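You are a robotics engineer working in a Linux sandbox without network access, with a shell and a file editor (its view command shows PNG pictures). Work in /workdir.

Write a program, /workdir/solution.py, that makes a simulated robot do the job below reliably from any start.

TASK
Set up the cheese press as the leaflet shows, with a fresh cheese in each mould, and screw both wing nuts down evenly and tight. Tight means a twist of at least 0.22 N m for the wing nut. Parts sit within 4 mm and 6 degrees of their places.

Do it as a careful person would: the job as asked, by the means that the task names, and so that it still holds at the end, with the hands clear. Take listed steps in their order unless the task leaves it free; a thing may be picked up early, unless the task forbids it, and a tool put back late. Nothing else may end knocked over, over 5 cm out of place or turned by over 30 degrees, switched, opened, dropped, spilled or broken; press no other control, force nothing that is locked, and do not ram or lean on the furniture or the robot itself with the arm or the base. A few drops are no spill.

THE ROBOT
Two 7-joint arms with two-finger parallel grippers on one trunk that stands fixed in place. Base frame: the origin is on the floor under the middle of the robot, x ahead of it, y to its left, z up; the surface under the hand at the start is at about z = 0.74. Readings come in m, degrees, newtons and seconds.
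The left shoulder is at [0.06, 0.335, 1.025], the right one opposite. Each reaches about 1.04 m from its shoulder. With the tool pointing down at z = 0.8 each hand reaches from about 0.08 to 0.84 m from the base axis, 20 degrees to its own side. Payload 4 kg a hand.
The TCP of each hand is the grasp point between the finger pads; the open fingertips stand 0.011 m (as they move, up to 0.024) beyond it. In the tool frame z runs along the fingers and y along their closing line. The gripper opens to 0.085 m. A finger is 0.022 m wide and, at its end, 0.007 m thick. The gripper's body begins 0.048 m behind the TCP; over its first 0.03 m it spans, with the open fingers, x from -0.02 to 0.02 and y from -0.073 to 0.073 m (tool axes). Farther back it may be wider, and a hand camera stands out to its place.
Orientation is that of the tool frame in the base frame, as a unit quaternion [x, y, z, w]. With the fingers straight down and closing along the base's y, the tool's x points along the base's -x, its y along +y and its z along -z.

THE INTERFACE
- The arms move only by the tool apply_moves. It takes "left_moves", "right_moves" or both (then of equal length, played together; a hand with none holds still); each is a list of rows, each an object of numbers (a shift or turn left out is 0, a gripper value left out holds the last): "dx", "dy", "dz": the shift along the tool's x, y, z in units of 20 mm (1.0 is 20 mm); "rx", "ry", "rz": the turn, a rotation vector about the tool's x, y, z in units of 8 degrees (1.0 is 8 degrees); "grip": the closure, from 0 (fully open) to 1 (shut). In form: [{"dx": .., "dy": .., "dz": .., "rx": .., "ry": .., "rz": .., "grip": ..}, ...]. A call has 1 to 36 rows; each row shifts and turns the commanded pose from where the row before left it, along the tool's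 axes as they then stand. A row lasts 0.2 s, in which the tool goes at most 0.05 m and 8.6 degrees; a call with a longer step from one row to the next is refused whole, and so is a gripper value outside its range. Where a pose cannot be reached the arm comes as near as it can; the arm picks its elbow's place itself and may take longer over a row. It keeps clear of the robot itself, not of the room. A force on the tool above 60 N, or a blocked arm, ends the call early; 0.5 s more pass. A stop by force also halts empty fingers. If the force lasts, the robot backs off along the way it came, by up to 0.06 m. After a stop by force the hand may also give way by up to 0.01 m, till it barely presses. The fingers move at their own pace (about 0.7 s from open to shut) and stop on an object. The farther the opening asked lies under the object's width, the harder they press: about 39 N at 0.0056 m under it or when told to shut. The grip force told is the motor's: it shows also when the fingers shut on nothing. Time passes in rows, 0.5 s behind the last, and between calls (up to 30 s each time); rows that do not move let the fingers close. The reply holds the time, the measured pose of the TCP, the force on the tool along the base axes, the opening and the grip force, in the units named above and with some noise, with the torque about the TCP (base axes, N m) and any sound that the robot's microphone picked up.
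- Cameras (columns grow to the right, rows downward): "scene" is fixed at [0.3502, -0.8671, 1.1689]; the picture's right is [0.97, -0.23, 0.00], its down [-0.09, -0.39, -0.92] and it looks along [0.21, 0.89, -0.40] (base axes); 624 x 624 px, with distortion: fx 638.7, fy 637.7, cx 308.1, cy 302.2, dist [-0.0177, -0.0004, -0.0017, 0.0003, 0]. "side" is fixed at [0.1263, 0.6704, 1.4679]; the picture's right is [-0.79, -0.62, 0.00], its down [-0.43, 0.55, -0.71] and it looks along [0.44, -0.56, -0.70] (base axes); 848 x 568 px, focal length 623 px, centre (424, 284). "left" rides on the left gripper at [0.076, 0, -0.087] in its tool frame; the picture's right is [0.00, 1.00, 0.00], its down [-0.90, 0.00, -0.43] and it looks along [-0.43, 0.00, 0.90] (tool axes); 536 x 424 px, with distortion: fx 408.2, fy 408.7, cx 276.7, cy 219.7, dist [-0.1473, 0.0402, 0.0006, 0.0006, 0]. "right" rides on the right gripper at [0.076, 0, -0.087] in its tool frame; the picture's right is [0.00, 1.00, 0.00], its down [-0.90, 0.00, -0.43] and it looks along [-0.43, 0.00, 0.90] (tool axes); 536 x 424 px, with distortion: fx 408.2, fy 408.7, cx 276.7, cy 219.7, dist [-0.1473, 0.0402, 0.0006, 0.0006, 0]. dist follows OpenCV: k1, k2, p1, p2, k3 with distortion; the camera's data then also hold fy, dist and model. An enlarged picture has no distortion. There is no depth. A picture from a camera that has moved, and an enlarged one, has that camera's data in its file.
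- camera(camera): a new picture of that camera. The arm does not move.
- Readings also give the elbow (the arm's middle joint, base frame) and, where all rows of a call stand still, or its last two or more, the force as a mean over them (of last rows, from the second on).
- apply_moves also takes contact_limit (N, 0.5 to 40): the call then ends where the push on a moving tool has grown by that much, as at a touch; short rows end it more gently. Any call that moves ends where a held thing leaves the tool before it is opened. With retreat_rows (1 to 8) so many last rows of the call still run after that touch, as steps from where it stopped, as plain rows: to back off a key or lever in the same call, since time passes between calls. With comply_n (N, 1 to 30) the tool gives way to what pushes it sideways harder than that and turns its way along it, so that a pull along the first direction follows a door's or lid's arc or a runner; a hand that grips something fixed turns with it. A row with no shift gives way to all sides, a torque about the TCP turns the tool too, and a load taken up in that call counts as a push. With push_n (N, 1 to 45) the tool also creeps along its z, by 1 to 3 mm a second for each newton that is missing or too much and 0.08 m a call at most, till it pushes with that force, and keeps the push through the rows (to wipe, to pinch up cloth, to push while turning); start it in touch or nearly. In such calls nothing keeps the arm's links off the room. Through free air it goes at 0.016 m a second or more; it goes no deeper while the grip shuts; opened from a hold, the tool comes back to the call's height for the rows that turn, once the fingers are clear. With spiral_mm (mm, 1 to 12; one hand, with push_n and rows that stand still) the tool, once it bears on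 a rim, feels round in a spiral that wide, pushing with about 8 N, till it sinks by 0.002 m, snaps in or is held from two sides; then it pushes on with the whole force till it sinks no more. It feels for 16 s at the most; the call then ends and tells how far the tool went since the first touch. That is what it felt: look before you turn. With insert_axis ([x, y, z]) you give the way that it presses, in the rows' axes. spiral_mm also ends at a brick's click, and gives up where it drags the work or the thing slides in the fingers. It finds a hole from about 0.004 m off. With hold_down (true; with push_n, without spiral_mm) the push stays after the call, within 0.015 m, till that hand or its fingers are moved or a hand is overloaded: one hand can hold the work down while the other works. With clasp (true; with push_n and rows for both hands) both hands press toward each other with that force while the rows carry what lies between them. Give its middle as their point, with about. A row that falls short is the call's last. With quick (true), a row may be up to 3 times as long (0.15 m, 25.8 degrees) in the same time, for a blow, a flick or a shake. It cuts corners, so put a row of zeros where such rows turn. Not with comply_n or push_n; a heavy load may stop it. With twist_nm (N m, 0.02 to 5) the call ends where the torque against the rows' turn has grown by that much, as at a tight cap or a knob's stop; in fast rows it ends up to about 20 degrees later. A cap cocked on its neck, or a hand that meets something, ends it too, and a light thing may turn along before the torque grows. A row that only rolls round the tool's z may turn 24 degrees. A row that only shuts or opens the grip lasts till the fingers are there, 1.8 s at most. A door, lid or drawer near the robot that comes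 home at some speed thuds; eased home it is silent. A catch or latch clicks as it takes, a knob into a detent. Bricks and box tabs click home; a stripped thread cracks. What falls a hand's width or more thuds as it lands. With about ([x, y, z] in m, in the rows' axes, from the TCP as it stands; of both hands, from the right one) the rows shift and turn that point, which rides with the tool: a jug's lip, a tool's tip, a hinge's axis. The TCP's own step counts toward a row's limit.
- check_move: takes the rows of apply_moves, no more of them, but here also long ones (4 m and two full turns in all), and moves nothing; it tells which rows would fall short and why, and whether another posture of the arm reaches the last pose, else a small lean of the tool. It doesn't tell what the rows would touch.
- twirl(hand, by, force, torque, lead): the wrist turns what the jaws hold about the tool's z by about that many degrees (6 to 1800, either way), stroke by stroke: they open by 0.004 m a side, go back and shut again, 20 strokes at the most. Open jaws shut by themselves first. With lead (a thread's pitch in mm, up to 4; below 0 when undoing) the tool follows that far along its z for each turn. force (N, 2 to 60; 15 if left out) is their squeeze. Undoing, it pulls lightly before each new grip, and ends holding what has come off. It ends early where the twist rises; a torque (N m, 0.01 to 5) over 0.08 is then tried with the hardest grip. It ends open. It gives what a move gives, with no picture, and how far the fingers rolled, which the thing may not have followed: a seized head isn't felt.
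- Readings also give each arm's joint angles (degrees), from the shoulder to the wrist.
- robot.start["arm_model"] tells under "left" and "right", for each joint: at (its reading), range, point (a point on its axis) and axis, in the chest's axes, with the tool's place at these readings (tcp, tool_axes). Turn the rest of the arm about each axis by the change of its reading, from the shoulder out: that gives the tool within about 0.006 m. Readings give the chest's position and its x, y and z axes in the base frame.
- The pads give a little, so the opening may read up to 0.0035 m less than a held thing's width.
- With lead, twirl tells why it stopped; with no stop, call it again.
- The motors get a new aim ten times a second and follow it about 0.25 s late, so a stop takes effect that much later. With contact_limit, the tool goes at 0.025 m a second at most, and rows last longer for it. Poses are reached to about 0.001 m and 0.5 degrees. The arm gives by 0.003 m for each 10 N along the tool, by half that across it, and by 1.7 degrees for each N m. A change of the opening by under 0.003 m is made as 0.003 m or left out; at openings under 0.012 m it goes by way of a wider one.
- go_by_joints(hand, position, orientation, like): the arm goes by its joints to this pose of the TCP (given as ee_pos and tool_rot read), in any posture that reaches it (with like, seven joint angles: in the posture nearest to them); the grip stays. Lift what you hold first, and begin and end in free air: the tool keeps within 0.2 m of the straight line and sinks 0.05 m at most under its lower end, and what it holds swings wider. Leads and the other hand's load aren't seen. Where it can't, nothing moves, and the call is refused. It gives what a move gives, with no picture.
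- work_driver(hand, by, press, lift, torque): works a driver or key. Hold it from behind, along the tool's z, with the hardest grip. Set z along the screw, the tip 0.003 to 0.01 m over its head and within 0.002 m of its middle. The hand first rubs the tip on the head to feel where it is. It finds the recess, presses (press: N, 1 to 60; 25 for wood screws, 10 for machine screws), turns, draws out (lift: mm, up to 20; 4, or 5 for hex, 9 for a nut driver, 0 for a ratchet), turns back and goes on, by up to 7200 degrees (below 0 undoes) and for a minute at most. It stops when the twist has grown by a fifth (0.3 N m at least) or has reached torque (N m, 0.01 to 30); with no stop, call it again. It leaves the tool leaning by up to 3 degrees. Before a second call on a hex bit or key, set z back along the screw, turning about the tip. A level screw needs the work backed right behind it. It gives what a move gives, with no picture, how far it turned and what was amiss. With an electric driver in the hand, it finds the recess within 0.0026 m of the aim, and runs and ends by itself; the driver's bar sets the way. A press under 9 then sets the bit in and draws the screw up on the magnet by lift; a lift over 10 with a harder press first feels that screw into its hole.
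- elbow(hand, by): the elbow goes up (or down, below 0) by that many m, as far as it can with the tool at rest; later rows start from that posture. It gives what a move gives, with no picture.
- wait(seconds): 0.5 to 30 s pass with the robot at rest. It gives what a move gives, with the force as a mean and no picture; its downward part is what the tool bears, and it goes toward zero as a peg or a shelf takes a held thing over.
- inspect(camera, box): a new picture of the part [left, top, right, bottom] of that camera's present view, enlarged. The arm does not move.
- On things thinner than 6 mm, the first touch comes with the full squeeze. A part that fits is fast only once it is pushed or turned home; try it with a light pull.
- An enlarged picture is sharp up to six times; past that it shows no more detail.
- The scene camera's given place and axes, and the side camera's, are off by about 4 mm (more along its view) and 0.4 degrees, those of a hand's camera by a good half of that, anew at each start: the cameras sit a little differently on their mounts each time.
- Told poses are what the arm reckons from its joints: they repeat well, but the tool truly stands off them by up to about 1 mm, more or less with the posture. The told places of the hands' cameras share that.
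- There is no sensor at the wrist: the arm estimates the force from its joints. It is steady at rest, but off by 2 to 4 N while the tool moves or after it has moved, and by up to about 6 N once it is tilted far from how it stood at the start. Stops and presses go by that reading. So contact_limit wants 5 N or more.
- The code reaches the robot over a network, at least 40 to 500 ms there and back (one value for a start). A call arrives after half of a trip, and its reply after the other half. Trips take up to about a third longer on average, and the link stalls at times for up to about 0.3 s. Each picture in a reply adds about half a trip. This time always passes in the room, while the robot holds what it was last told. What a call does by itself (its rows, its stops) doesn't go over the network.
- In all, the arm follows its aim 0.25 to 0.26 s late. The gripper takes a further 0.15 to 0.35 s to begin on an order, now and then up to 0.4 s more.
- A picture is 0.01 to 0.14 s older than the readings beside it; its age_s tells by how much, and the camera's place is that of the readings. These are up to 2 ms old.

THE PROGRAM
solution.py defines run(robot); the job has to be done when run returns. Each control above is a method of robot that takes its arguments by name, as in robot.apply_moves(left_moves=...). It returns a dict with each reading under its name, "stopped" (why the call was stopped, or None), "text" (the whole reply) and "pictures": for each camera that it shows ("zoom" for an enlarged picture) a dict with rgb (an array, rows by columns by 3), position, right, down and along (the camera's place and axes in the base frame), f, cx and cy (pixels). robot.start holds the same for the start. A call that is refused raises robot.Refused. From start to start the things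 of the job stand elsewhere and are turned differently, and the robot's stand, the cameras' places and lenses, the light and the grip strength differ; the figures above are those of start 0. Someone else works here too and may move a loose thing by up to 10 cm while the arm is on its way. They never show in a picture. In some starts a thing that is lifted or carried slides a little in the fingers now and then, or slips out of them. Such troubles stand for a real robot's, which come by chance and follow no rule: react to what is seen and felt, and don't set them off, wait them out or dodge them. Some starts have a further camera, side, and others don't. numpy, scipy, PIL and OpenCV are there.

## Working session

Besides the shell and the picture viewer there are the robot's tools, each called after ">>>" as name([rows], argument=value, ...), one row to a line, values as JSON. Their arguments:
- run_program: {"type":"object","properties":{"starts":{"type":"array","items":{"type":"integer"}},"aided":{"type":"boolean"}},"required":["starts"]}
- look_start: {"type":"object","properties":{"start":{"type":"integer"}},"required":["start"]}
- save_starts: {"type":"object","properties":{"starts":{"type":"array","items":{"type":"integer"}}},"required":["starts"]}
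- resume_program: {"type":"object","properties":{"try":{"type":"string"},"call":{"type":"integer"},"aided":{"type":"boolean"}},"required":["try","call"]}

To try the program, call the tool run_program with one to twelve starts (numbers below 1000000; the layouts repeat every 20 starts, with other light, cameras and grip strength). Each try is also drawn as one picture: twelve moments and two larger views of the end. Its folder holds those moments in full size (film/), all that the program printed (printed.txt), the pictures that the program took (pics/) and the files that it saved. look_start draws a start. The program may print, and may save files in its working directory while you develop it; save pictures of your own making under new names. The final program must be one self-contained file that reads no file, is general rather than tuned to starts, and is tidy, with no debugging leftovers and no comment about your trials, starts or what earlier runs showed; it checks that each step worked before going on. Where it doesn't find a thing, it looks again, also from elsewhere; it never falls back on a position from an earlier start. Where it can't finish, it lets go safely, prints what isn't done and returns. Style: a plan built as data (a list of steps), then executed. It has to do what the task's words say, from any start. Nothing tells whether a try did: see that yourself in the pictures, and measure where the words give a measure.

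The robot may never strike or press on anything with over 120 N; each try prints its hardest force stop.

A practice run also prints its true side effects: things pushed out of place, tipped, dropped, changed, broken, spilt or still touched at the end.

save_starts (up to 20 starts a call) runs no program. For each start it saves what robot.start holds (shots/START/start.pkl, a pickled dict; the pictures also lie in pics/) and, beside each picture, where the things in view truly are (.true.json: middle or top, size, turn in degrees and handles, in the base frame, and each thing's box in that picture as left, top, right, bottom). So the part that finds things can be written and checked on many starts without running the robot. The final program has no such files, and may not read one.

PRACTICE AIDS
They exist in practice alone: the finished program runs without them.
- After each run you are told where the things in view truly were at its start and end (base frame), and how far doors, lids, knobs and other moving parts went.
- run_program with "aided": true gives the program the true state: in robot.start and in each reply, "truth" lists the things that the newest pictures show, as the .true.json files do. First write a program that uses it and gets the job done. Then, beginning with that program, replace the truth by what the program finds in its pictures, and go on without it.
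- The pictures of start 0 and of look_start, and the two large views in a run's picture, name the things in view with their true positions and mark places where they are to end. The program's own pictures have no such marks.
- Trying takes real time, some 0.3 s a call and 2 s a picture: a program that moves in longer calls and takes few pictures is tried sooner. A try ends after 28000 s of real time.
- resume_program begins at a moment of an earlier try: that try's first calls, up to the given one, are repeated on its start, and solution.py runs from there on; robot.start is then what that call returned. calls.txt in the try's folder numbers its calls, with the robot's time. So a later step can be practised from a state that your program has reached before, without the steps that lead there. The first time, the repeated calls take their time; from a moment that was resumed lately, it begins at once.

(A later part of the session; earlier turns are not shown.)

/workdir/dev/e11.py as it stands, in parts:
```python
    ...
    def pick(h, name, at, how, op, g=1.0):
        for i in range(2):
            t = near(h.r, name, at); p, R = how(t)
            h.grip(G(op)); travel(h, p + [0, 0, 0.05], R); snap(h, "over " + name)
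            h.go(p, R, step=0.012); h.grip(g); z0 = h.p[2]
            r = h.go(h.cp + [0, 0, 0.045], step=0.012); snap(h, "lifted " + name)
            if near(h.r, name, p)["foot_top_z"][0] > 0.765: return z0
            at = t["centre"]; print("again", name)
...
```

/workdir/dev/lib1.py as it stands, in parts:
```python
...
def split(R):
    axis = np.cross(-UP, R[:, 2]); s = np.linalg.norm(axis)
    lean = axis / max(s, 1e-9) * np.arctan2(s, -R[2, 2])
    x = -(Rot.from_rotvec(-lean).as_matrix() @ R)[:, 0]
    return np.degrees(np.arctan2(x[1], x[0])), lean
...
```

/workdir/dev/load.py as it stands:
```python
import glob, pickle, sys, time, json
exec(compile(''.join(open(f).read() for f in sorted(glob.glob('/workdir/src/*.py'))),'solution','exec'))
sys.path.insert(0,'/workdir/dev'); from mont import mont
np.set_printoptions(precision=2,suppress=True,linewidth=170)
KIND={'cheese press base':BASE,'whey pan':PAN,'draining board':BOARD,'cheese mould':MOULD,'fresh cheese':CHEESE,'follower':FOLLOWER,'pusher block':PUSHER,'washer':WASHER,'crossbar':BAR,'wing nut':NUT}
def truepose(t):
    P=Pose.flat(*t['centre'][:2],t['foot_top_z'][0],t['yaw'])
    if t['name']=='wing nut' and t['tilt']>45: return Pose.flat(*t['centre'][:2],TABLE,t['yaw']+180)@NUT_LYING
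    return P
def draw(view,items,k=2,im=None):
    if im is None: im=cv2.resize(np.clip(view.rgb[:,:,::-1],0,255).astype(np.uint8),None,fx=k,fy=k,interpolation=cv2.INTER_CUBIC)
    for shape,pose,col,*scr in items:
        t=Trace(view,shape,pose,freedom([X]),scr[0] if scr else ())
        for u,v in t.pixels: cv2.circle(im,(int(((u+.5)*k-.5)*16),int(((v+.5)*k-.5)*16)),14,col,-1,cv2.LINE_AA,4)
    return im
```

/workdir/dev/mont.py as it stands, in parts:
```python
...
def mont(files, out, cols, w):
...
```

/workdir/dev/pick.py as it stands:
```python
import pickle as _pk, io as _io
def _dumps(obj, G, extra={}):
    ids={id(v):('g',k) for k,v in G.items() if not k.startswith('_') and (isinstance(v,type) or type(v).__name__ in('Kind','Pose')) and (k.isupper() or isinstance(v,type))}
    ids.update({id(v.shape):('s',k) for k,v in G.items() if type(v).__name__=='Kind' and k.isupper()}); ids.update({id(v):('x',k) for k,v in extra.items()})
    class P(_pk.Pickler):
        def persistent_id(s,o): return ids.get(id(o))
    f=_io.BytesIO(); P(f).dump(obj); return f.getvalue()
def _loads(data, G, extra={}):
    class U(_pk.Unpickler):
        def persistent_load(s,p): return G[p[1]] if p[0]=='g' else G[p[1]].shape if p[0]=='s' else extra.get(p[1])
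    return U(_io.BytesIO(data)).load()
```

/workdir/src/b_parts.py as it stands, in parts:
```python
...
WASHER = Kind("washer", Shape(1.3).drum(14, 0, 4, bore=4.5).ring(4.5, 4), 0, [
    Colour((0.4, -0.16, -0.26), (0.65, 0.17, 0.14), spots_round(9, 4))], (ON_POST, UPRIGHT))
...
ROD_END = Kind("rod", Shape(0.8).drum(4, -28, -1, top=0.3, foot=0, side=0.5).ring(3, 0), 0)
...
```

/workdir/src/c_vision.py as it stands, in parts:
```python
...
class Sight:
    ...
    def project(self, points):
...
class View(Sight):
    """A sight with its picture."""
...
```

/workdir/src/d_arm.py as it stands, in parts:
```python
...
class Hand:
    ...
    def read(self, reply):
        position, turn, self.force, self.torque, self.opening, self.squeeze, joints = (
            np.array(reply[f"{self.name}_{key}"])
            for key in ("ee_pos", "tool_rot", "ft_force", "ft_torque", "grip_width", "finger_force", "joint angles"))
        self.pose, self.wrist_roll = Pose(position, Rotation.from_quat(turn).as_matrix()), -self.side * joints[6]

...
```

View /tmp/a.png

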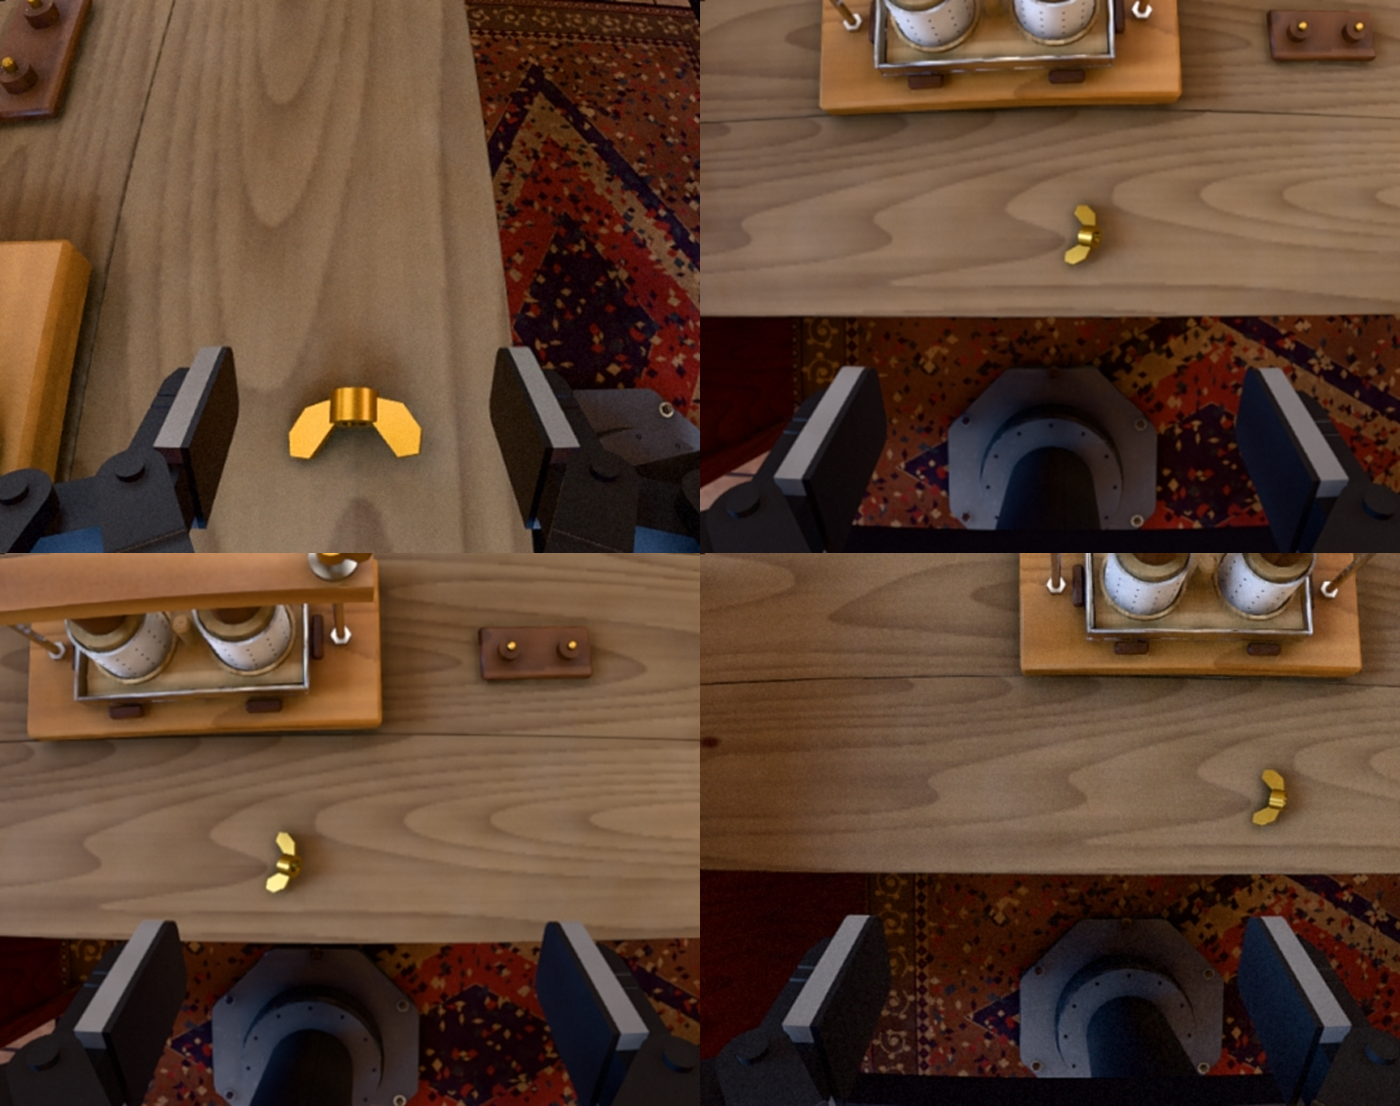

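```bash
cd /workdir; grep -n "DONE 11" -A34 runs/023_start3/log.txt | cut -c1-190; echo; grep -n "DONE 11" -A24 runs/023_start7/log.txt | cut -c1-190; grep pads runs/023_start{3,7}/log.txt
```

```text
208:227 516s DONE 11 fit the crossbar cpu 40
209-227 516s  pick washer right cost 0.5 (570 -231 776) yaw -165 lean 0 -> (618 -54 909) yaw -149 lean 0 fine
210-229 524s    #78 locate washer q 0.76 seen 0.88 doubt 0.16 dist 168 moved (-1.2 -0.8 0.0) (0.0 0.0 0.0) err(1.2 1.3 0.0) tilt 0.0/0
211-230 528s    feel off (-0.0 -0.3 0.3) rot (-0.1 -0.1 -0.1) F [-1.8 -1.3 -1.5]
212-232 532s    held 0.0269 31.0
213-234 536s    #79 check_hold washer q 0.70 seen 0.70 doubt 0.61 dist 128 moved (-1.2 -0.7 0.1) (0.1 -0.1 -0.0) err(1.0 0.3 -0.2) tilt 0.4/0
214-234 536s    #79 check_hold washer q 0.71 seen 0.70 doubt 1.48 dist 128 moved (-1.4 -0.8 -0.3) (-0.0 0.0 0.0) err(0.7 0.2 -0.5) tilt 0.2/0
215-234 536s    #79 locate crossbar q 0.54 seen 0.33 doubt 0.45 dist 169 moved (0.3 -0.3 0.0) (0.0 0.0 0.2) err(1.1 0.9 0.0) dyaw 0.0 tilt 0.0/0
216-234 536s    #79 locate rod q 0.60 seen 1.51 doubt 0.24 dist 122 moved (0.6 1.3 0.0) (0.0 0.0 0.0) err(1.8 0.3 -0.0)
217-236 541s    stop stopped in row 8 (right hand): CONTACT F [-0.4, -1.0, -0.5] Tz -0.21
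218-236 541s    feel off (0.1 -0.2 8.1) rot (-0.1 -0.0 0.1) F [-0.4 -1.  -0.5]
219-237 541s    #80 check_hold washer q 0.68 seen 0.66 doubt 0.61 dist 128 moved (0.0 0.1 0.3) (-0.5 0.9 -0.0) err(1.2 1.2 0.5) tilt 0.9/4
220-237 541s    #80 check_hold washer q 0.75 seen 0.66 doubt 1.52 dist 128 moved (-0.6 -0.4 -0.4) (-2.0 3.2 -0.0) err(0.7 0.9 -0.2) tilt 3.7/4
221-237 541s TROUBLE Trouble the washer stays 7.6 mm above its place
222-240 546s    #81 check_hold washer q 0.89 seen 0.66 doubt 0.59 dist 129 moved (-0.0 0.0 0.0) (-0.0 0.1 0.0) err(1.0 0.2 -0.8) tilt 0.2/0
223-240 546s    #81 check_hold washer q 0.89 seen 0.66 doubt 1.45 dist 129 moved (-0.3 -0.0 -0.3) (-0.0 0.6 0.0) err(0.7 0.2 -1.1) tilt 0.4/0
224-240 546s    #81 locate crossbar q 0.62 seen 0.43 doubt 0.26 dist 171 moved (-0.2 -1.4 0.0) (0.0 0.0 -0.1) err(1.5 0.8 0.0) dyaw -0.1 tilt 0.0/0
225-240 546s    #81 locate rod q 0.57 seen 1.51 doubt 0.26 dist 129 moved (0.9 1.5 0.0) (0.0 0.0 0.0) err(2.3 0.5 -0.0)
226-242 552s    stop stopped in row 10 (right hand): CONTACT F [-1.4, 1.7, -1.4] Tz 0.01
227-242 552s    feel off (0.1 -0.1 8.1) rot (0.2 0.1 -0.1) F [-1.4  1.7 -1.4]
228-243 552s    #82 check_hold washer q 0.83 seen 0.66 doubt 0.59 dist 129 moved (0.0 -0.0 0.1) (-0.0 0.3 0.0) err(0.9 0.0 -0.6) tilt 0.3/0
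229-243 552s    #82 check_hold washer q 0.84 seen 0.66 doubt 1.54 dist 129 moved (-0.0 -0.0 0.1) (-0.0 0.7 0.0) err(0.8 0.0 -0.6) tilt 0.7/0
230-243 552s TROUBLE Trouble the washer stays 7.5 mm above its place
231-246 557s    #83 check_hold washer q 0.88 seen 0.66 doubt 0.59 dist 129 moved (-0.0 0.0 -0.0) (-0.0 0.1 -0.0) err(0.9 0.6 -0.6) tilt 0.3/1
232-246 557s    #83 check_hold washer q 0.88 seen 0.66 doubt 1.45 dist 129 moved (-0.2 0.0 -0.4) (-0.0 0.6 -0.0) err(0.6 0.6 -0.9) tilt 0.5/1
233-246 557s    #83 locate crossbar q 0.65 seen 0.43 doubt 0.26 dist 171 moved (-1.1 -1.4 0.0) (0.0 0.0 0.0) err(1.3 1.0 0.0) dyaw -0.1 tilt 0.0/0
234-246 557s    #83 locate rod q 0.59 seen 1.51 doubt 0.25 dist 130 moved (0.8 1.6 0.0) (0.0 0.0 0.0) err(2.1 0.7 -0.0)
235-248 563s    stop stopped in row 8 (right hand): CONTACT F [-1.9, 0.1, 0.0] Tz 0.06
236-248 563s    feel off (0.7 -0.4 8.1) rot (-0.1 0.0 -0.1) F [-1.9  0.1  0. ]
237-249 563s    #84 check_hold washer q 0.83 seen 0.66 doubt 0.59 dist 129 moved (-0.0 -0.0 0.0) (-0.0 0.1 -0.0) err(1.2 0.8 -0.7) tilt 0.2/1
238-249 563s    #84 check_hold washer q 0.83 seen 0.66 doubt 1.52 dist 129 moved (-0.0 -0.0 0.0) (-0.0 0.1 -0.0) err(1.2 0.8 -0.7) tilt 0.2/1
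239-249 563s TROUBLE Trouble the washer stays 7.4 mm above its place
240-252 568s    #85 check_hold washer q 0.88 seen 0.66 doubt 0.58 dist 129 moved (-0.0 0.0 -0.1) (-0.0 0.0 0.0) err(1.4 0.0 -0.8) tilt 0.2/1
241-252 568s    #85 check_hold washer q 0.88 seen 0.66 doubt 1.44 dist 129 moved (-0.2 0.0 -0.3) (-0.0 0.4 0.0) err(1.2 0.0 -1.0) tilt 0.2/1
242-252 568s    #85 locate crossbar q 0.64 seen 0.44 doubt 0.26 dist 172 moved (-0.7 -1.7 0.0) (0.0 0.0 -0.0) err(1.4 0.9 0.0) dyaw -0.1 tilt 0.0/0

220:228 443s DONE 11 fit the crossbar cpu 42
221-228 443s  pick washer right cost 0.9 (591 -191 778) yaw -135 lean 10 -> (698 -33 911) yaw -146 lean 10 fine
222-230 451s    #78 locate washer q 0.85 seen 0.90 doubt 0.15 dist 179 moved (-0.5 -0.3 0.0) (0.0 0.0 0.0) err(-1.9 1.2 0.0) tilt 0.0/0
223-231 455s    feel off (0.2 -0.5 0.6) rot (0.1 -0.1 -0.2) F [-1.   1.7  0.3]
224-233 458s    held 0.028 27.9
225-235 463s    #79 check_hold washer q 0.81 seen 0.74 doubt 0.57 dist 136 moved (0.3 0.2 0.2) (-0.1 0.2 0.0) err(-2.5 1.7 -0.4) tilt 0.3/0
226-235 463s    #79 check_hold washer q 0.81 seen 0.74 doubt 1.27 dist 136 moved (0.3 0.2 0.2) (-0.3 0.5 0.0) err(-2.5 1.7 -0.4) tilt 0.6/0
227-235 463s    #79 locate crossbar q 0.63 seen 0.38 doubt 0.32 dist 194 moved (-0.7 -0.4 0.0) (0.0 0.0 -0.2) err(-1.3 1.4 0.0) dyaw -0.3 tilt 0.0/0
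228-235 463s    #79 locate rod q 0.63 seen 1.51 doubt 0.24 dist 135 moved (0.7 0.3 0.0) (0.0 0.0 0.0) err(-1.9 1.3 -0.0)
229-237 467s    feel off (0.2 -0.2 -0.4) rot (0.1 -0.2 0.2) F [-1.7  1.8  0.4]
230-238 467s    #80 check_hold washer q 0.77 seen 0.71 doubt 0.57 dist 136 moved (0.0 -0.0 0.1) (-0.0 0.0 -0.0) err(-1.9 1.8 -0.9) tilt 0.1/1
231-238 467s    #80 check_hold washer q 0.77 seen 0.64 doubt 1.30 dist 136 moved (0.2 0.1 0.4) (0.2 -0.3 0.0) err(-1.8 1.9 -0.6) tilt 0.4/1
232-242 470s    #81 confirm washer q 0.82 seen 0.83 doubt 0.83 dist 168 moved (-0.9 0.6 -0.0) (0.0 0.0 0.0) err(-1.6 1.9 -0.0) tilt 0.0/0
233-242 470s    #81 locate washer q 0.84 seen 0.76 doubt 0.15 dist 168 moved (-0.9 0.6 0.0) (0.0 0.0 0.0) err(-1.5 1.9 -0.0) tilt 0.0/0
234-242 470s DONE 12 fit the right washer cpu 44
235-242 470s  pick washer left cost 1.1 (592 -136 778) yaw 120 lean 10 -> (684 201 911) yaw 124 lean 10 fine
236-245 484s    #82 locate washer q 0.85 seen 0.87 doubt 0.14 dist 175 moved (2.0 -0.9 0.0) (0.0 0.0 0.0) err(0.6 0.5 0.0) tilt 0.0/0
237-246 488s    feel off (0.6 -0.1 -0.7) rot (-0.2 0.0 -0.1) F [ 1.  -1.4 -0.2]
238-248 491s    held 0.026 27.3
239-250 496s    #83 check_hold washer q 0.83 seen 0.66 doubt 0.59 dist 131 moved (-0.4 0.5 -0.2) (-0.1 -0.1 -0.0) err(-0.2 0.4 0.1) tilt 0.2/1
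240-250 496s    #83 check_hold washer q 0.83 seen 0.66 doubt 1.49 dist 131 moved (-0.5 0.8 -0.8) (0.3 0.2 0.0) err(-0.3 0.7 -0.4) tilt 0.3/1
241-250 496s    #83 locate crossbar q 0.58 seen 0.35 doubt 0.37 dist 170 moved (1.8 -2.1 0.0) (0.0 0.0 0.5) err(1.2 -0.4 0.0) dyaw 0.2 tilt 0.0/0
242-250 496s    #83 locate rod q 0.75 seen 1.51 doubt 0.23 dist 162 moved (0.6 0.1 0.0) (0.0 0.0 0.0) err(1.2 -0.7 -0.0)
243-252 501s    stop stopped in row 9 (left hand): CONTACT F [1.3, 1.1, -2.2] Tz 0.23
244-252 501s    feel off (0.2 0.2 7.5) rot (0.2 0.0 0.2) F [ 1.3  1.1 -2.2]
runs/023_start3/log.txt:3 3s    #0 calibrate pads q 0.91 seen 0.66 doubt 0.30 dist 116 moved (-0.5 -0.4 -2.2) (0.0 0.0 0.0) 
runs/023_start3/log.txt:5 5s    #1 calibrate pads q 0.82 seen 1.00 doubt 0.25 dist 116 moved (-0.5 -0.4 -1.8) (0.0 0.0 0.0) 
runs/023_start3/log.txt:8 9s    #2 calibrate pads q 0.94 seen 0.61 doubt 0.29 dist 114 moved (0.3 2.0 -2.7) (0.0 0.0 0.0) 
runs/023_start3/log.txt:10 11s    #3 calibrate pads q 0.93 seen 0.94 doubt 0.21 dist 114 moved (0.3 2.1 -2.6) (0.0 0.0 0.0) 
runs/023_start7/log.txt:3 3s    #0 calibrate pads q 0.95 seen 0.64 doubt 0.30 dist 116 moved (-1.0 -0.2 -3.6) (0.0 0.0 0.0) 
runs/023_start7/log.txt:5 4s    #1 calibrate pads q 0.93 seen 1.00 doubt 0.21 dist 116 moved (-0.9 -0.2 -3.6) (0.0 0.0 0.0) 
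runs/023_start7/log.txt:8 7s    #2 calibrate pads q 0.92 seen 0.75 doubt 0.24 dist 115 moved (-2.7 -0.2 2.7) (0.0 0.0 0.0) 
runs/023_start7/log.txt:10 8s    #3 calibrate pads q 0.92 seen 1.00 doubt 0.22 dist 115 moved (-2.7 -0.2 2.6) (0.0 0.0 0.0) 
```

```bash
cd /workdir; cat > dev/fits.py <<'E'
exec(open('/workdir/dev/load.py').read()); exec(open('/workdir/dev/pick.py').read())
from PIL import Image
def fits(run):
    f=open(f'/workdir/runs/{run}/fits.pkl','rb'); out=[]
    files=[x for x in sorted(glob.glob(f'/workdir/runs/{run}/pics/*.png'),key=lambda x:int(x.split('/')[-1].split('_')[0])) if '/000_' not in x]
    while True:
        try: d=_loads(pickle.load(f),globals())
        except EOFError: break
        d['n']=d['pic'][0]; d['run']=run; d['file']=files[d['n']] if d['n']<len(files) else None
        k=[k for k in list(KIND.values())+[ROD_END] if k.shape is d['shape']]; d['kind']=k[0] if k else None; out.append(d)
    return out
def viewof(d):
    pic=dict(d['pic'][2],rgb=np.array(Image.open(d['file']).convert('RGB')))
    return View(pic,d['camera'],d['vscreens'])
def crop(d,items,half=60,k=6,at=None,both=True):
    v=viewof(d); c=v.project(d['fit'].pose(d['shape'].bounds.mean(0)) if at is None else at).astype(int).clip(half,v.size-half)
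    raw=np.array(Image.open(d['file']).convert('RGB'))[:,:,::-1]; raw=cv2.resize(raw,None,fx=k,fy=k,interpolation=cv2.INTER_CUBIC)
    im=draw(v,items,k,raw.copy()); s=np.s_[(c[1]-half)*k:(c[1]+half)*k,(c[0]-half)*k:(c[0]+half)*k]
    return [raw[s],im[s]] if both else [im[s]]
E
python - <<'E'
exec(open('/workdir/dev/fits.py').read())
ims=[]
for run,ns in (('023_start3',(81,82)),('023_start7',(83,84))):
    F=fits(run)
    for n in ns:
        D=[d for d in F if d['n']==n]
        items=[(d['shape'],d['fit'].pose,(0,255,0) if d['kind'] is WASHER else (0,0,255),d['screens']) for d in D[:1]+D[2:]]
        ims+=crop(D[0],items,70,5)
mont(ims,'/tmp/a.png',4,480)
E
```

```text
(no output)
```

View /tmp/a.png

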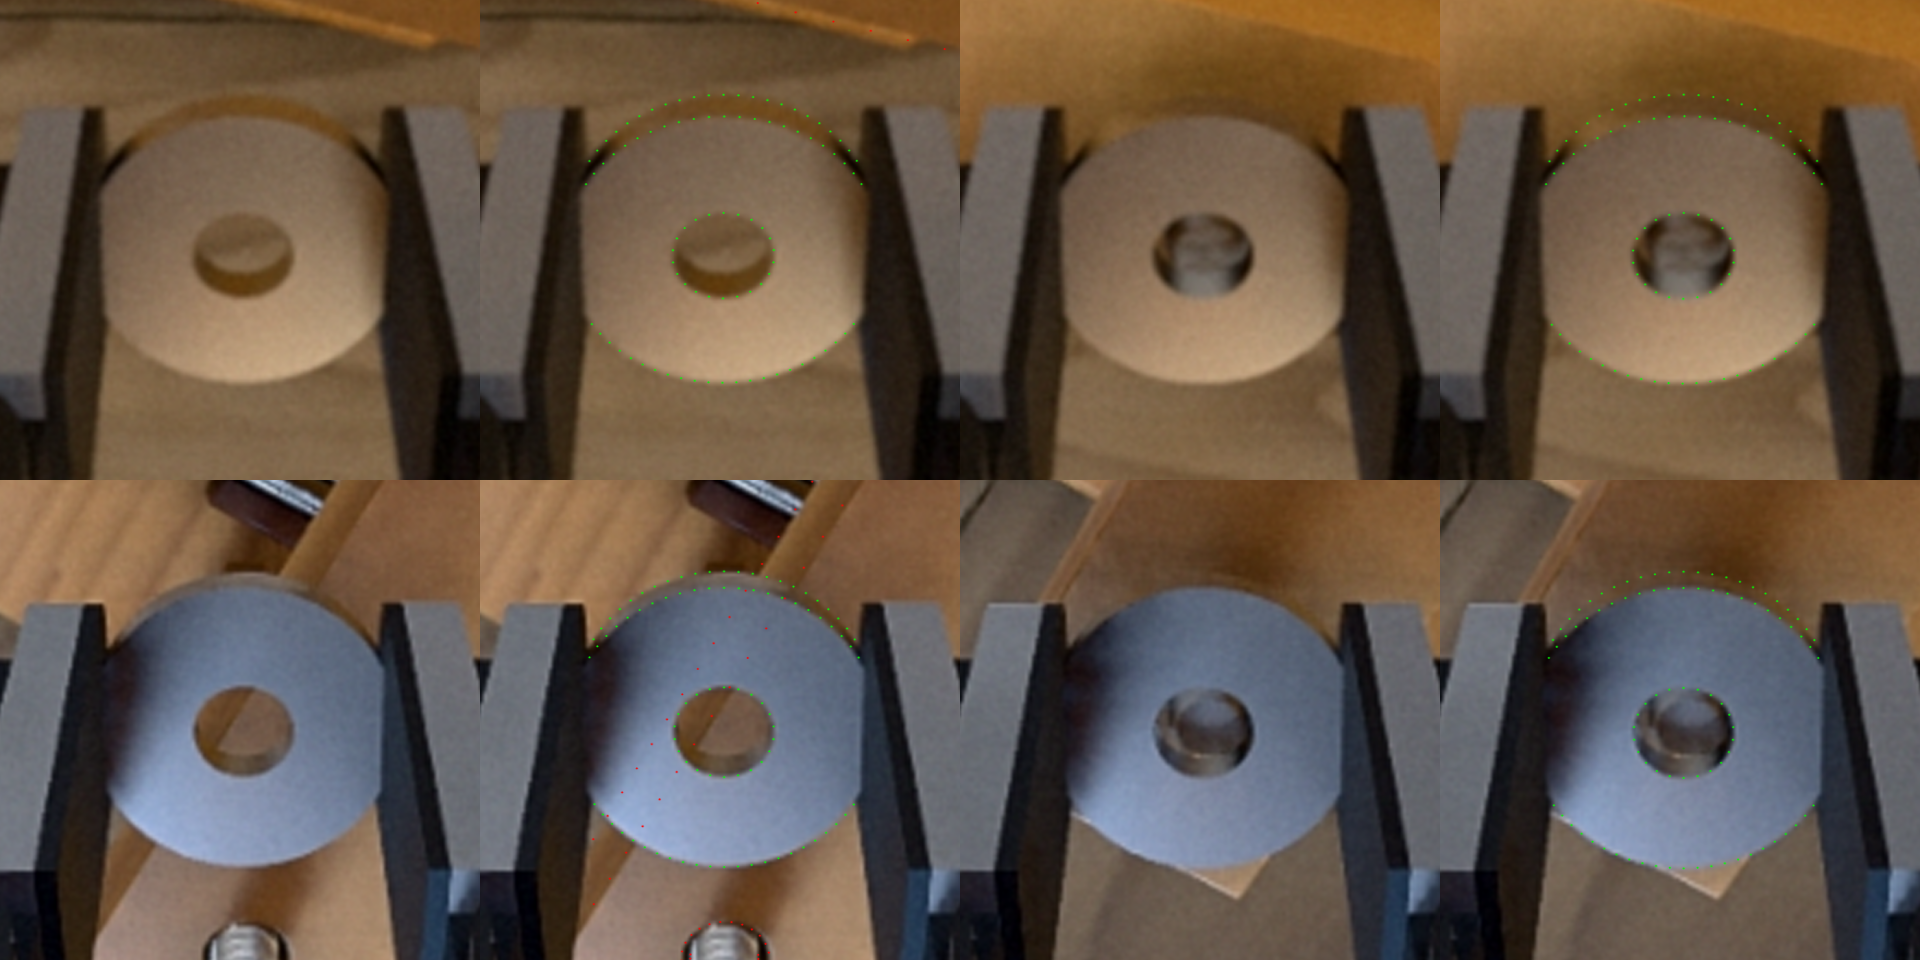

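```bash
cd /workdir; for s in 0 7; do grep "DONE 0" -A32 runs/023_start$s/log.txt | cut -c1-170 | awk '!(/check_hold/ && (c++%2==1))'; echo; done; grep "DONE 10" -A44 runs/023_start7/log.txt | cut -c1-170
```

```text
28 46s DONE 0 find the parts cpu 22
28 46s  pick whey pan left cost 0.3 (424 104 771) yaw 87 lean 0 -> (563 10 797) yaw 91 lean 0 fine
31 77s    #12 locate whey pan q 0.46 seen 0.66 doubt 0.19 dist 204 moved (-1.5 -2.2 0.0) (0.0 0.0 0.4) err(-1.3 0.9 0.0) dyaw 0.1 tilt 0.0/0
32 82s    feel off (-0.5 -0.3 -0.8) rot (0.2 -0.2 -0.4) F [-0.5 -0.8  0.4]
34 84s    stop stopped in row 4 (left hand): the held thing left the tool F [-0.4, -0.2, -0.4] Tz 0.04
34 84s TROUBLE Slipped the whey pan slipped out of the fingers
40 95s  stock whey p:(1.0 3.2 0.0)
40 95s  pick whey pan left cost 0.3 (422 104 771) yaw 87 lean 0 -> (563 10 797) yaw 91 lean 0 fine
42 103s    #15 locate whey pan q 0.51 seen 0.66 doubt 0.18 dist 204 moved (-0.8 -2.5 0.0) (0.0 0.0 -0.2) err(0.2 0.7 0.0) dyaw -0.3 tilt 0.0/0
43 107s    feel off (-0.1 0.2 -1.2) rot (-0.0 -0.2 0.3) F [-0.2 -0.3  0.6]
45 110s    held 0.0029 34.4
47 115s    #16 check_hold whey pan q 0.62 seen 0.29 doubt 0.58 dist 161 moved (0.0 0.6 -1.1) (-0.3 -0.0 -0.1) err(0.2 1.8 -0.6) dyaw -0.3 tilt 0.3/0
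47 115s    #16 locate base q 0.52 seen 0.41 doubt 0.22 dist 309 moved (0.9 -1.1 0.0) (0.0 0.0 -0.2) err(0.9 0.8 0.5) dyaw -0.3 tilt 0.0/0
49 118s    #17 check_hold whey pan q 0.68 seen 0.32 doubt 0.52 dist 162 moved (0.2 -0.0 -0.6) (-0.1 -0.0 -0.2) err(0.4 1.6 -1.2) dyaw -0.4 tilt 0.1/1
49 118s    #17 locate base q 0.43 seen 0.27 doubt 0.31 dist 211 moved (0.6 0.6 0.0) (0.0 0.0 -0.8) err(1.4 1.5 0.5) dyaw -1.1 tilt 0.0/0
51 126s    feel off (-0.3 -0.4 1.0) rot (0.2 -0.4 0.1) F [-3.   0.9  2. ]
52 126s    #18 check_hold whey pan q 0.53 seen 0.35 doubt 0.63 dist 162 moved (-0.5 -0.4 0.9) (0.9 0.0 -0.2) err(-0.1 1.3 -1.6) dyaw -1.2 tilt 1.2/2
52 126s TROUBLE Trouble the whey pan stays 4.0 mm above its place
55 132s    #19 check_hold whey pan q 0.61 seen 0.35 doubt 0.58 dist 160 moved (-0.1 -0.2 -1.5) (-0.2 0.0 -0.3) err(-0.5 1.6 -0.7) dyaw -0.5 tilt 0.1/1
55 132s    #19 locate base q 0.54 seen 0.41 doubt 0.22 dist 309 moved (-0.7 -0.7 0.0) (0.0 0.0 0.8) err(0.8 0.8 0.5) dyaw -0.3 tilt 0.0/0
57 135s    #20 check_hold whey pan q 0.64 seen 0.28 doubt 0.56 dist 161 moved (0.3 0.1 -0.9) (0.1 0.0 0.1) err(-0.4 1.9 -1.3) dyaw -0.3 tilt 0.0/1
57 135s    #20 locate base q 0.44 seen 0.28 doubt 0.31 dist 212 moved (0.3 0.7 0.0) (0.0 0.0 0.6) err(1.1 1.5 0.5) dyaw 0.3 tilt 0.0/0
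59 143s    feel off (-0.3 0.5 0.1) rot (-0.0 -0.2 -0.1) F [-0.5 -0.6 -0.9]
60 143s    #21 check_hold whey pan q 0.65 seen 0.31 doubt 0.53 dist 162 moved (-0.2 -0.1 0.4) (0.0 0.0 -0.2) err(-0.4 2.2 -0.9) dyaw -0.8 tilt 0.1/0
64 147s    #22 confirm whey pan q 0.64 seen 0.59 doubt 0.26 dist 184 moved (0.2 -0.3 -1.5) (0.0 0.0 0.3) err(-0.0 1.5 -1.5) dyaw 0.3 tilt 0.0/0
64 147s    #22 locate whey pan q 0.50 seen 0.60 doubt 0.18 dist 184 moved (0.1 -0.2 0.0) (0.0 0.0 -0.0) err(-0.2 1.5 0.0) dyaw -0.0 tilt 0.0/0
64 147s DONE 1 fit the whey pan cpu 26

28 45s DONE 0 find the parts cpu 23
28 45s  pick whey pan left cost 0.3 (466 146 771) yaw 82 lean 0 -> (652 60 797) yaw 94 lean 0 fine
31 77s    #12 locate whey pan q 0.54 seen 0.58 doubt 0.17 dist 201 moved (-1.5 0.9 0.0) (0.0 0.0 0.7) err(0.4 1.6 0.0) dyaw 0.7 tilt 0.0/0
32 81s    feel off (0.4 0.1 0.6) rot (-0.0 -0.2 -0.0) F [ 2.4  0.2 -0.9]
34 84s    held 0.0028 23.5
36 89s    #13 check_hold whey pan q 0.64 seen 0.28 doubt 0.60 dist 158 moved (-0.3 1.1 -1.4) (-0.6 -0.0 0.1) err(0.1 2.5 -0.8) dyaw -0.0 tilt 6.4/6
36 89s    #13 locate base q 0.53 seen 0.41 doubt 0.21 dist 312 moved (-1.5 -0.4 0.0) (0.0 0.0 0.1) err(0.5 0.7 0.5) dyaw 0.0 tilt 0.0/0
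38 92s    #14 check_hold whey pan q 0.62 seen 0.27 doubt 0.63 dist 159 moved (-0.0 0.1 -0.2) (0.0 0.0 -0.0) err(0.2 2.1 -1.2) dyaw 0.2 tilt 0.2/1
38 92s    #14 locate base q 0.55 seen 0.35 doubt 0.21 dist 300 moved (-0.1 -0.1 0.0) (0.0 0.0 -0.2) err(0.4 0.6 0.5) dyaw -0.2 tilt 0.0/0
40 101s    stop stopped in row 33 (left hand): CONTACT F [2.5, 1.3, -0.5] Tz 0.23
40 101s    feel off (1.1 -0.4 2.6) rot (-0.3 -0.0 0.0) F [ 2.5  1.3 -0.5]
41 101s    #15 check_hold whey pan q 0.62 seen 0.28 doubt 0.64 dist 160 moved (0.0 -1.0 -0.2) (-1.0 -0.1 -0.0) err(-0.7 1.2 -1.6) dyaw -0.1 tilt 1.3/2
41 101s TROUBLE Trouble the whey pan stays 5.4 mm above its place
44 106s    #16 check_hold whey pan q 0.63 seen 0.28 doubt 0.58 dist 159 moved (-0.0 0.0 -0.5) (-0.3 -0.0 0.0) err(-0.1 1.8 -1.2) dyaw -0.1 tilt 0.6/0
44 106s    #16 locate base q 0.61 seen 0.37 doubt 0.20 dist 305 moved (0.2 0.6 0.0) (0.0 0.0 0.1) err(0.6 1.3 0.5) dyaw -0.0 tilt 0.0/0
46 108s    #17 check_hold whey pan q 0.63 seen 0.29 doubt 0.57 dist 159 moved (0.0 -0.0 -0.2) (-0.2 -0.0 -0.0) err(0.5 1.5 -1.6) dyaw -0.1 tilt 0.3/1
46 108s    #17 locate base q 0.58 seen 0.36 doubt 0.20 dist 299 moved (-0.5 -0.5 0.0) (0.0 0.0 -0.1) err(0.1 0.7 0.5) dyaw -0.2 tilt 0.0/0
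48 117s    feel off (-0.3 -0.9 -0.1) rot (-0.3 -0.1 0.0) F [ 0.2  1.4 -3.4]
49 117s    #18 check_hold whey pan q 0.70 seen 0.27 doubt 0.56 dist 159 moved (-0.0 0.0 0.5) (0.4 0.0 -0.0) err(0.0 1.8 -1.5) dyaw -0.1 tilt 0.2/1
53 121s    #19 confirm whey pan q 0.66 seen 0.48 doubt 0.28 dist 180 moved (0.6 0.1 -1.4) (0.0 0.0 0.1) err(0.5 1.8 -1.4) dyaw -0.1 tilt 0.0/0
53 121s    #19 locate whey pan q 0.55 seen 0.49 doubt 0.18 dist 180 moved (0.5 -0.1 0.0) (0.0 0.0 0.0) err(0.4 1.7 0.0) dyaw -0.2 tilt 0.0/0
53 121s DONE 1 fit the whey pan cpu 26
53 121s  pick draining board left cost 0.2 (498 -68 781) yaw 160 lean 0 -> (694 82 811) yaw 154 lean 0 fine
55 126s    #20 locate draining board q 0.49 seen 0.75 doubt 0.14 dist 185 moved (2.4 -0.0 0.0) (0.0 0.0 0.2) err(1.0 1.7 -0.5) dyaw 0.4 tilt 0.0/0
56 129s    feel off (0.0 0.0 -0.5) rot (-0.2 0.2 -0.1) F [ 1.3  1.6 -0.3]
58 132s    held 0.0132 28.2
60 136s    #21 check_hold draining board q 0.42 seen 0.56 doubt 0.29 dist 147 moved (-0.9 0.7 -1.3) (0.1 0.2 -3.6) err(0.4 1.1 -1.5) dyaw 1.5 tilt 0.2/0

203 395s DONE 10 fit the left pusher block cpu 40
203 395s  pick crossbar right cost 3.2 (776 -193 772) yaw -70 lean 21 -> (694 28 892) yaw 94 lean 20 fine
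205 402s    #70 locate crossbar q 0.77 seen 0.69 doubt 0.21 dist 217 moved (0.4 -0.1 0.0) (0.0 0.0 0.1) err(-1.2 1.8 0.0) dyaw 0.1 tilt 0.0/0
206 406s    feel off (0.8 -0.3 0.7) rot (-0.0 0.0 -0.2) F [ 0.2  1.8 -1.9]
208 409s    held 0.0344 27.1
211 420s    #71 check_hold crossbar q 0.62 seen 0.41 doubt 0.66 dist 182 moved (-0.5 1.7 0.2) (1.7 0.1 -0.2) err(-1.7 1.6 3.4) dyaw 0.7 tilt 4.9/7
211 420s    #71 check_hold crossbar q 0.81 seen 0.44 doubt 0.56 dist 182 moved (0.7 1.6 -4.1) (-0.1 0.0 -0.8) err(-0.4 1.7 -0.9) dyaw 0.1 tilt 4.0/7
211 420s    #71 locate base q 0.65 seen 0.26 doubt 0.18 dist 299 moved (3.4 -0.8 0.0) (0.0 0.0 0.0) err(-0.7 1.1 0.5) dyaw -0.2 tilt 0.0/0
211 420s    #71 locate rod q 0.61 seen 1.69 doubt 0.20 dist 106 moved (0.1 0.1 0.0) (0.0 0.0 0.0) err(-1.0 1.2 -0.0)
213 425s    feel off (-0.1 -0.4 -0.2) rot (0.0 0.1 0.1) F [-0.9  1.2 -1. ]
214 425s    #72 check_hold crossbar q 0.84 seen 0.47 doubt 0.48 dist 185 moved (-0.2 -0.1 -1.1) (-1.4 -0.1 0.2) err(-1.0 2.8 -0.4) dyaw 0.1 tilt 1.3/3
214 425s    #72 check_hold crossbar q 0.83 seen 0.45 doubt 0.53 dist 185 moved (-0.1 -0.4 -1.2) (-1.5 -0.1 0.2) err(-1.0 2.5 -0.5) dyaw 0.1 tilt 1.4/3
215 428s    feel off (0.1 0.3 1.9) rot (0.4 0.0 0.2) F [-1.2  1.3  1.4]
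216 428s    #73 check_hold crossbar q 0.77 seen 0.44 doubt 0.50 dist 186 moved (0.1 -0.7 -0.1) (-0.4 -0.0 -0.1) err(-0.8 1.5 -0.1) dyaw 0.1 tilt 1.3/2
216 428s    #73 check_hold crossbar q 0.76 seen 0.43 doubt 0.53 dist 186 moved (0.1 -0.7 -0.1) (-0.4 -0.0 -0.1) err(-0.8 1.5 -0.1) dyaw 0.1 tilt 1.3/2
216 428s TROUBLE Trouble the crossbar stays 4.1 mm above its place
219 432s    #74 check_hold crossbar q 0.84 seen 0.47 doubt 0.47 dist 185 moved (0.1 0.4 -0.6) (-0.5 -0.0 -0.0) err(-0.5 2.8 -0.1) dyaw -0.1 tilt 3.9/6
219 432s    #74 check_hold crossbar q 0.83 seen 0.45 doubt 0.50 dist 185 moved (0.1 0.3 -0.7) (-0.6 -0.0 -0.0) err(-0.5 2.6 -0.1) dyaw -0.1 tilt 3.9/6
219 432s    #74 locate base q 0.68 seen 0.28 doubt 0.18 dist 301 moved (-0.5 0.3 0.0) (0.0 0.0 0.0) err(-1.1 1.5 0.5) dyaw -0.2 tilt 0.0/0
219 432s    #74 locate rod q 0.69 seen 2.02 doubt 0.19 dist 109 moved (0.0 0.0 0.0) (0.0 0.0 0.0) err(-1.5 1.5 -0.0)
221 436s    feel off (0.5 -0.5 -0.1) rot (-0.1 -0.1 0.0) F [-1.4  2.  -0.3]
222 436s    #75 check_hold crossbar q 0.84 seen 0.46 doubt 0.48 dist 186 moved (-0.1 0.2 -0.0) (0.1 0.0 0.0) err(-0.6 2.9 -0.6) dyaw -0.2 tilt 0.1/2
222 436s    #75 check_hold crossbar q 0.84 seen 0.46 doubt 0.50 dist 186 moved (-0.1 0.2 -0.0) (0.1 0.0 0.0) err(-0.6 2.9 -0.6) dyaw -0.2 tilt 0.1/2
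223 439s    feel off (0.2 0.1 0.6) rot (0.1 -0.1 0.0) F [-2.7  1.5  1.1]
224 439s    #76 check_hold crossbar q 0.81 seen 0.44 doubt 0.49 dist 186 moved (0.0 -0.6 -0.1) (-0.2 -0.0 -0.0) err(-0.8 1.7 -1.1) dyaw -0.2 tilt 0.1/2
224 439s    #76 check_hold crossbar q 0.81 seen 0.44 doubt 0.50 dist 186 moved (0.0 -0.7 -0.1) (-0.3 -0.0 -0.0) err(-0.8 1.7 -1.0) dyaw -0.2 tilt 0.2/2
228 443s    #77 confirm crossbar q 0.77 seen 0.64 doubt 0.34 dist 200 moved (0.2 1.3 -1.0) (0.0 0.0 0.0) err(-0.7 2.4 -1.0) dyaw -0.2 tilt 0.0/0
228 443s    #77 locate crossbar q 0.68 seen 0.64 doubt 0.21 dist 200 moved (0.3 0.7 0.0) (0.0 0.0 0.1) err(-0.5 1.8 0.0) dyaw -0.1 tilt 0.0/0
228 443s DONE 11 fit the crossbar cpu 42
228 443s  pick washer right cost 0.9 (591 -191 778) yaw -135 lean 10 -> (698 -33 911) yaw -146 lean 10 fine
230 451s    #78 locate washer q 0.85 seen 0.90 doubt 0.15 dist 179 moved (-0.5 -0.3 0.0) (0.0 0.0 0.0) err(-1.9 1.2 0.0) tilt 0.0/0
231 455s    feel off (0.2 -0.5 0.6) rot (0.1 -0.1 -0.2) F [-1.   1.7  0.3]
233 458s    held 0.028 27.9
235 463s    #79 check_hold washer q 0.81 seen 0.74 doubt 0.57 dist 136 moved (0.3 0.2 0.2) (-0.1 0.2 0.0) err(-2.5 1.7 -0.4) tilt 0.3/0
235 463s    #79 check_hold washer q 0.81 seen 0.74 doubt 1.27 dist 136 moved (0.3 0.2 0.2) (-0.3 0.5 0.0) err(-2.5 1.7 -0.4) tilt 0.6/0
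235 463s    #79 locate crossbar q 0.63 seen 0.38 doubt 0.32 dist 194 moved (-0.7 -0.4 0.0) (0.0 0.0 -0.2) err(-1.3 1.4 0.0) dyaw -0.3 tilt 0.0/0
235 463s    #79 locate rod q 0.63 seen 1.51 doubt 0.24 dist 135 moved (0.7 0.3 0.0) (0.0 0.0 0.0) err(-1.9 1.3 -0.0)
237 467s    feel off (0.2 -0.2 -0.4) rot (0.1 -0.2 0.2) F [-1.7  1.8  0.4]
238 467s    #80 check_hold washer q 0.77 seen 0.71 doubt 0.57 dist 136 moved (0.0 -0.0 0.1) (-0.0 0.0 -0.0) err(-1.9 1.8 -0.9) tilt 0.1/1
238 467s    #80 check_hold washer q 0.77 seen 0.64 doubt 1.30 dist 136 moved (0.2 0.1 0.4) (0.2 -0.3 0.0) err(-1.8 1.9 -0.6) tilt 0.4/1
242 470s    #81 confirm washer q 0.82 seen 0.83 doubt 0.83 dist 168 moved (-0.9 0.6 -0.0) (0.0 0.0 0.0) err(-1.6 1.9 -0.0) tilt 0.0/0
242 470s    #81 locate washer q 0.84 seen 0.76 doubt 0.15 dist 168 moved (-0.9 0.6 0.0) (0.0 0.0 0.0) err(-1.5 1.9 -0.0) tilt 0.0/0
242 470s DONE 12 fit the right washer cpu 44
242 470s  pick washer left cost 1.1 (592 -136 778) yaw 120 lean 10 -> (684 201 911) yaw 124 lean 10 fine
245 484s    #82 locate washer q 0.85 seen 0.87 doubt 0.14 dist 175 moved (2.0 -0.9 0.0) (0.0 0.0 0.0) err(0.6 0.5 0.0) tilt 0.0/0
```

```bash
cd /workdir; for r in runs/02[23]*; do echo $r; grep -A4 "pick fresh" $r/log.txt | grep -E "held|locate" | cut -c1-150; done; grep -h "held" runs/023*/log.txt | awk '{print $4,$5}' | sort -n | awk '{printf "%s/%s ",$1,$2}'; python - <<'E'
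import json,glob
S=set()
for f in glob.glob('/workdir/shots/*/pics/000_side.true.json')+glob.glob('/workdir/shots/*/pics/000_scene.true.json'):
    d=json.load(open(f)); d=d if isinstance(d,list) else d.get('things',d)
    for t in d:
        if 'cheese' in t['name'] or 'washer' in t['name']: S.add((t['name'],str(t.get('size'))))
print(S)
E
```

```text
runs/022_start16
runs/022_start7
runs/023_start0
runs/023_start10
runs/023_start3
runs/023_start7
stopped/in stopped/in stopped/in 0.0027/22.0 0.0028/23.5 0.0029/26.4 0.0029/34.4 0.0132/28.2 0.0134/31.1 0.0136/25.8 0.0136/39.3 0.0157/30.9 0.0157/31.0 0.0157/38.7 0.0157/38.9 0.016/27.5 0.016/27.5 0.026/27.3 0.0261/39.2 0.0269/31.0 0.028/27.9 0.0281/38.8 0.0339/30.6 0.0339/38.7 0.0344/27.1 0.0357/39.0 0.0368/31.2 0.0371/31.1 0.0376/28.3 0.0377/39.0 0.0377/39.3 0.038/27.4 0.0481/38.7 0.0481/38.8 0.0481/39.0 0.0499/2.2 0.05/0.0 0.05/2.5 0.0505/4.3 0.0506/2.9 0.0508/4.5 0.0508/5.8 0.0579/30.2 0.0592/26.1 0.0592/38.2 0.0596/25.7 0.06/27.8 0.06/28.2 0.06/38.4 0.0602/30.5 {('washer', '[0.028, 0.028, 0.004]'), ('fresh cheese', '[0.051, 0.051, 0.044]'), ('cheese mould', '[0.06, 0.06, 0.05]'), ('cheese press base', '[0.29, 0.136, 0.158]')}
```

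```bash
cd /workdir; grep -h "pick.*cheese" -A7 runs/023_start10/log.txt | head -30 | cut -c1-170; grep -h -B1 -A3 "held 0.05[0-9]* [0-9]\.[0-9]\|held 0.0499" runs/023_start{0,3,7}/log.txt | grep -E "held|check" | awk '!(/check_hold/ && (c++%2==1))' | cut -c1-170; grep -n "" runs/023_start10/calls.txt | sed -n '112,122p' | cut -c1-300
```

```text
94 213s  pick cheese left cost 0.3 (592 157 790) yaw 165 lean 0 -> (462 -30 851) yaw 134 lean 0 fine
96 218s    #33 locate cheese q 0.58 seen 1.06 doubt 0.15 dist 191 moved (-2.9 -0.2 0.0) (0.0 0.0 0.0) err(0.1 -0.6 1.0) tilt 0.0/0
97 222s    feel off (0.1 0.5 0.0) rot (0.0 0.2 -0.1) F [-3.   0.2  1.4]
99 226s    held 0.05 0.0
101 230s    #34 check_hold cheese q 0.16 seen 0.95 doubt 0.61 dist 160 moved (-1.3 1.1 0.2) (0.0 0.0 -0.0) err(-127.3 -185.9 167.0) tilt 0.2/0
101 230s    #34 check_hold cheese q 0.21 seen 0.91 doubt 0.73 dist 160 moved (-0.2 0.2 4.7) (-5.4 -5.4 0.0) err(-128.3 -184.6 171.2) tilt 7.6/0
101 230s TROUBLE Trouble the cheese is not made out between the fingers
104 235s    #35 check_hold cheese q 0.16 seen 0.95 doubt 0.62 dist 160 moved (0.0 -0.2 -0.1) (0.1 0.1 -0.0) err(-125.9 -187.3 166.3) tilt 0.3/0
121 268s    held 0.0505 4.3
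123 272s    #40 check_hold cheese q 0.62 seen 1.01 doubt 0.37 dist 160 moved (0.1 0.0 -1.0) (-0.1 -0.2 0.0) err(-0.8 0.6 0.3) tilt 0.3/0
138 298s    held 0.0508 5.8
140 303s    #46 check_hold cheese q 0.65 seen 1.01 doubt 0.39 dist 159 moved (-0.0 0.2 -0.6) (-0.0 -0.0 -0.0) err(-1.1 1.4 -0.4) tilt 0.2/0
104 254s    held 0.0506 2.9
106 258s    #37 check_hold cheese q 0.64 seen 1.01 doubt 0.36 dist 156 moved (-0.0 0.1 -1.0) (0.1 0.1 -0.0) err(-0.4 0.9 -0.2) tilt 0.3/0
121 288s    held 0.0499 2.2
123 294s    #43 check_hold cheese q 0.69 seen 0.97 doubt 0.40 dist 155 moved (-0.0 0.3 -0.5) (0.4 0.0 -0.0) err(-0.9 0.8 0.5) tilt 0.4/0
107 226s    held 0.05 2.5
109 231s    #37 check_hold cheese q 0.59 seen 0.98 doubt 0.35 dist 158 moved (-0.2 0.6 -0.8) (-0.0 -0.0 0.0) err(0.3 0.9 0.1) tilt 0.0/0
124 255s    held 0.0508 4.5
126 260s    #43 check_hold cheese q 0.68 seen 1.01 doubt 0.35 dist 154 moved (-0.6 0.3 -1.0) (-0.1 -0.2 -0.0) err(-0.6 0.6 0.0) tilt 0.1/0
112:112 252.2 s apply_moves
113:113 252.4 s camera
114:114 254.3 s apply_moves
115:115 259.1 s apply_moves
116:116 259.4 s camera
117:117 261.4 s apply_moves
118:118 267.2 s apply_moves
119:119 267.5 s camera
120:120 269.4 s apply_moves
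121:121 275.8 s apply_moves
122:122 276.0 s camera
```

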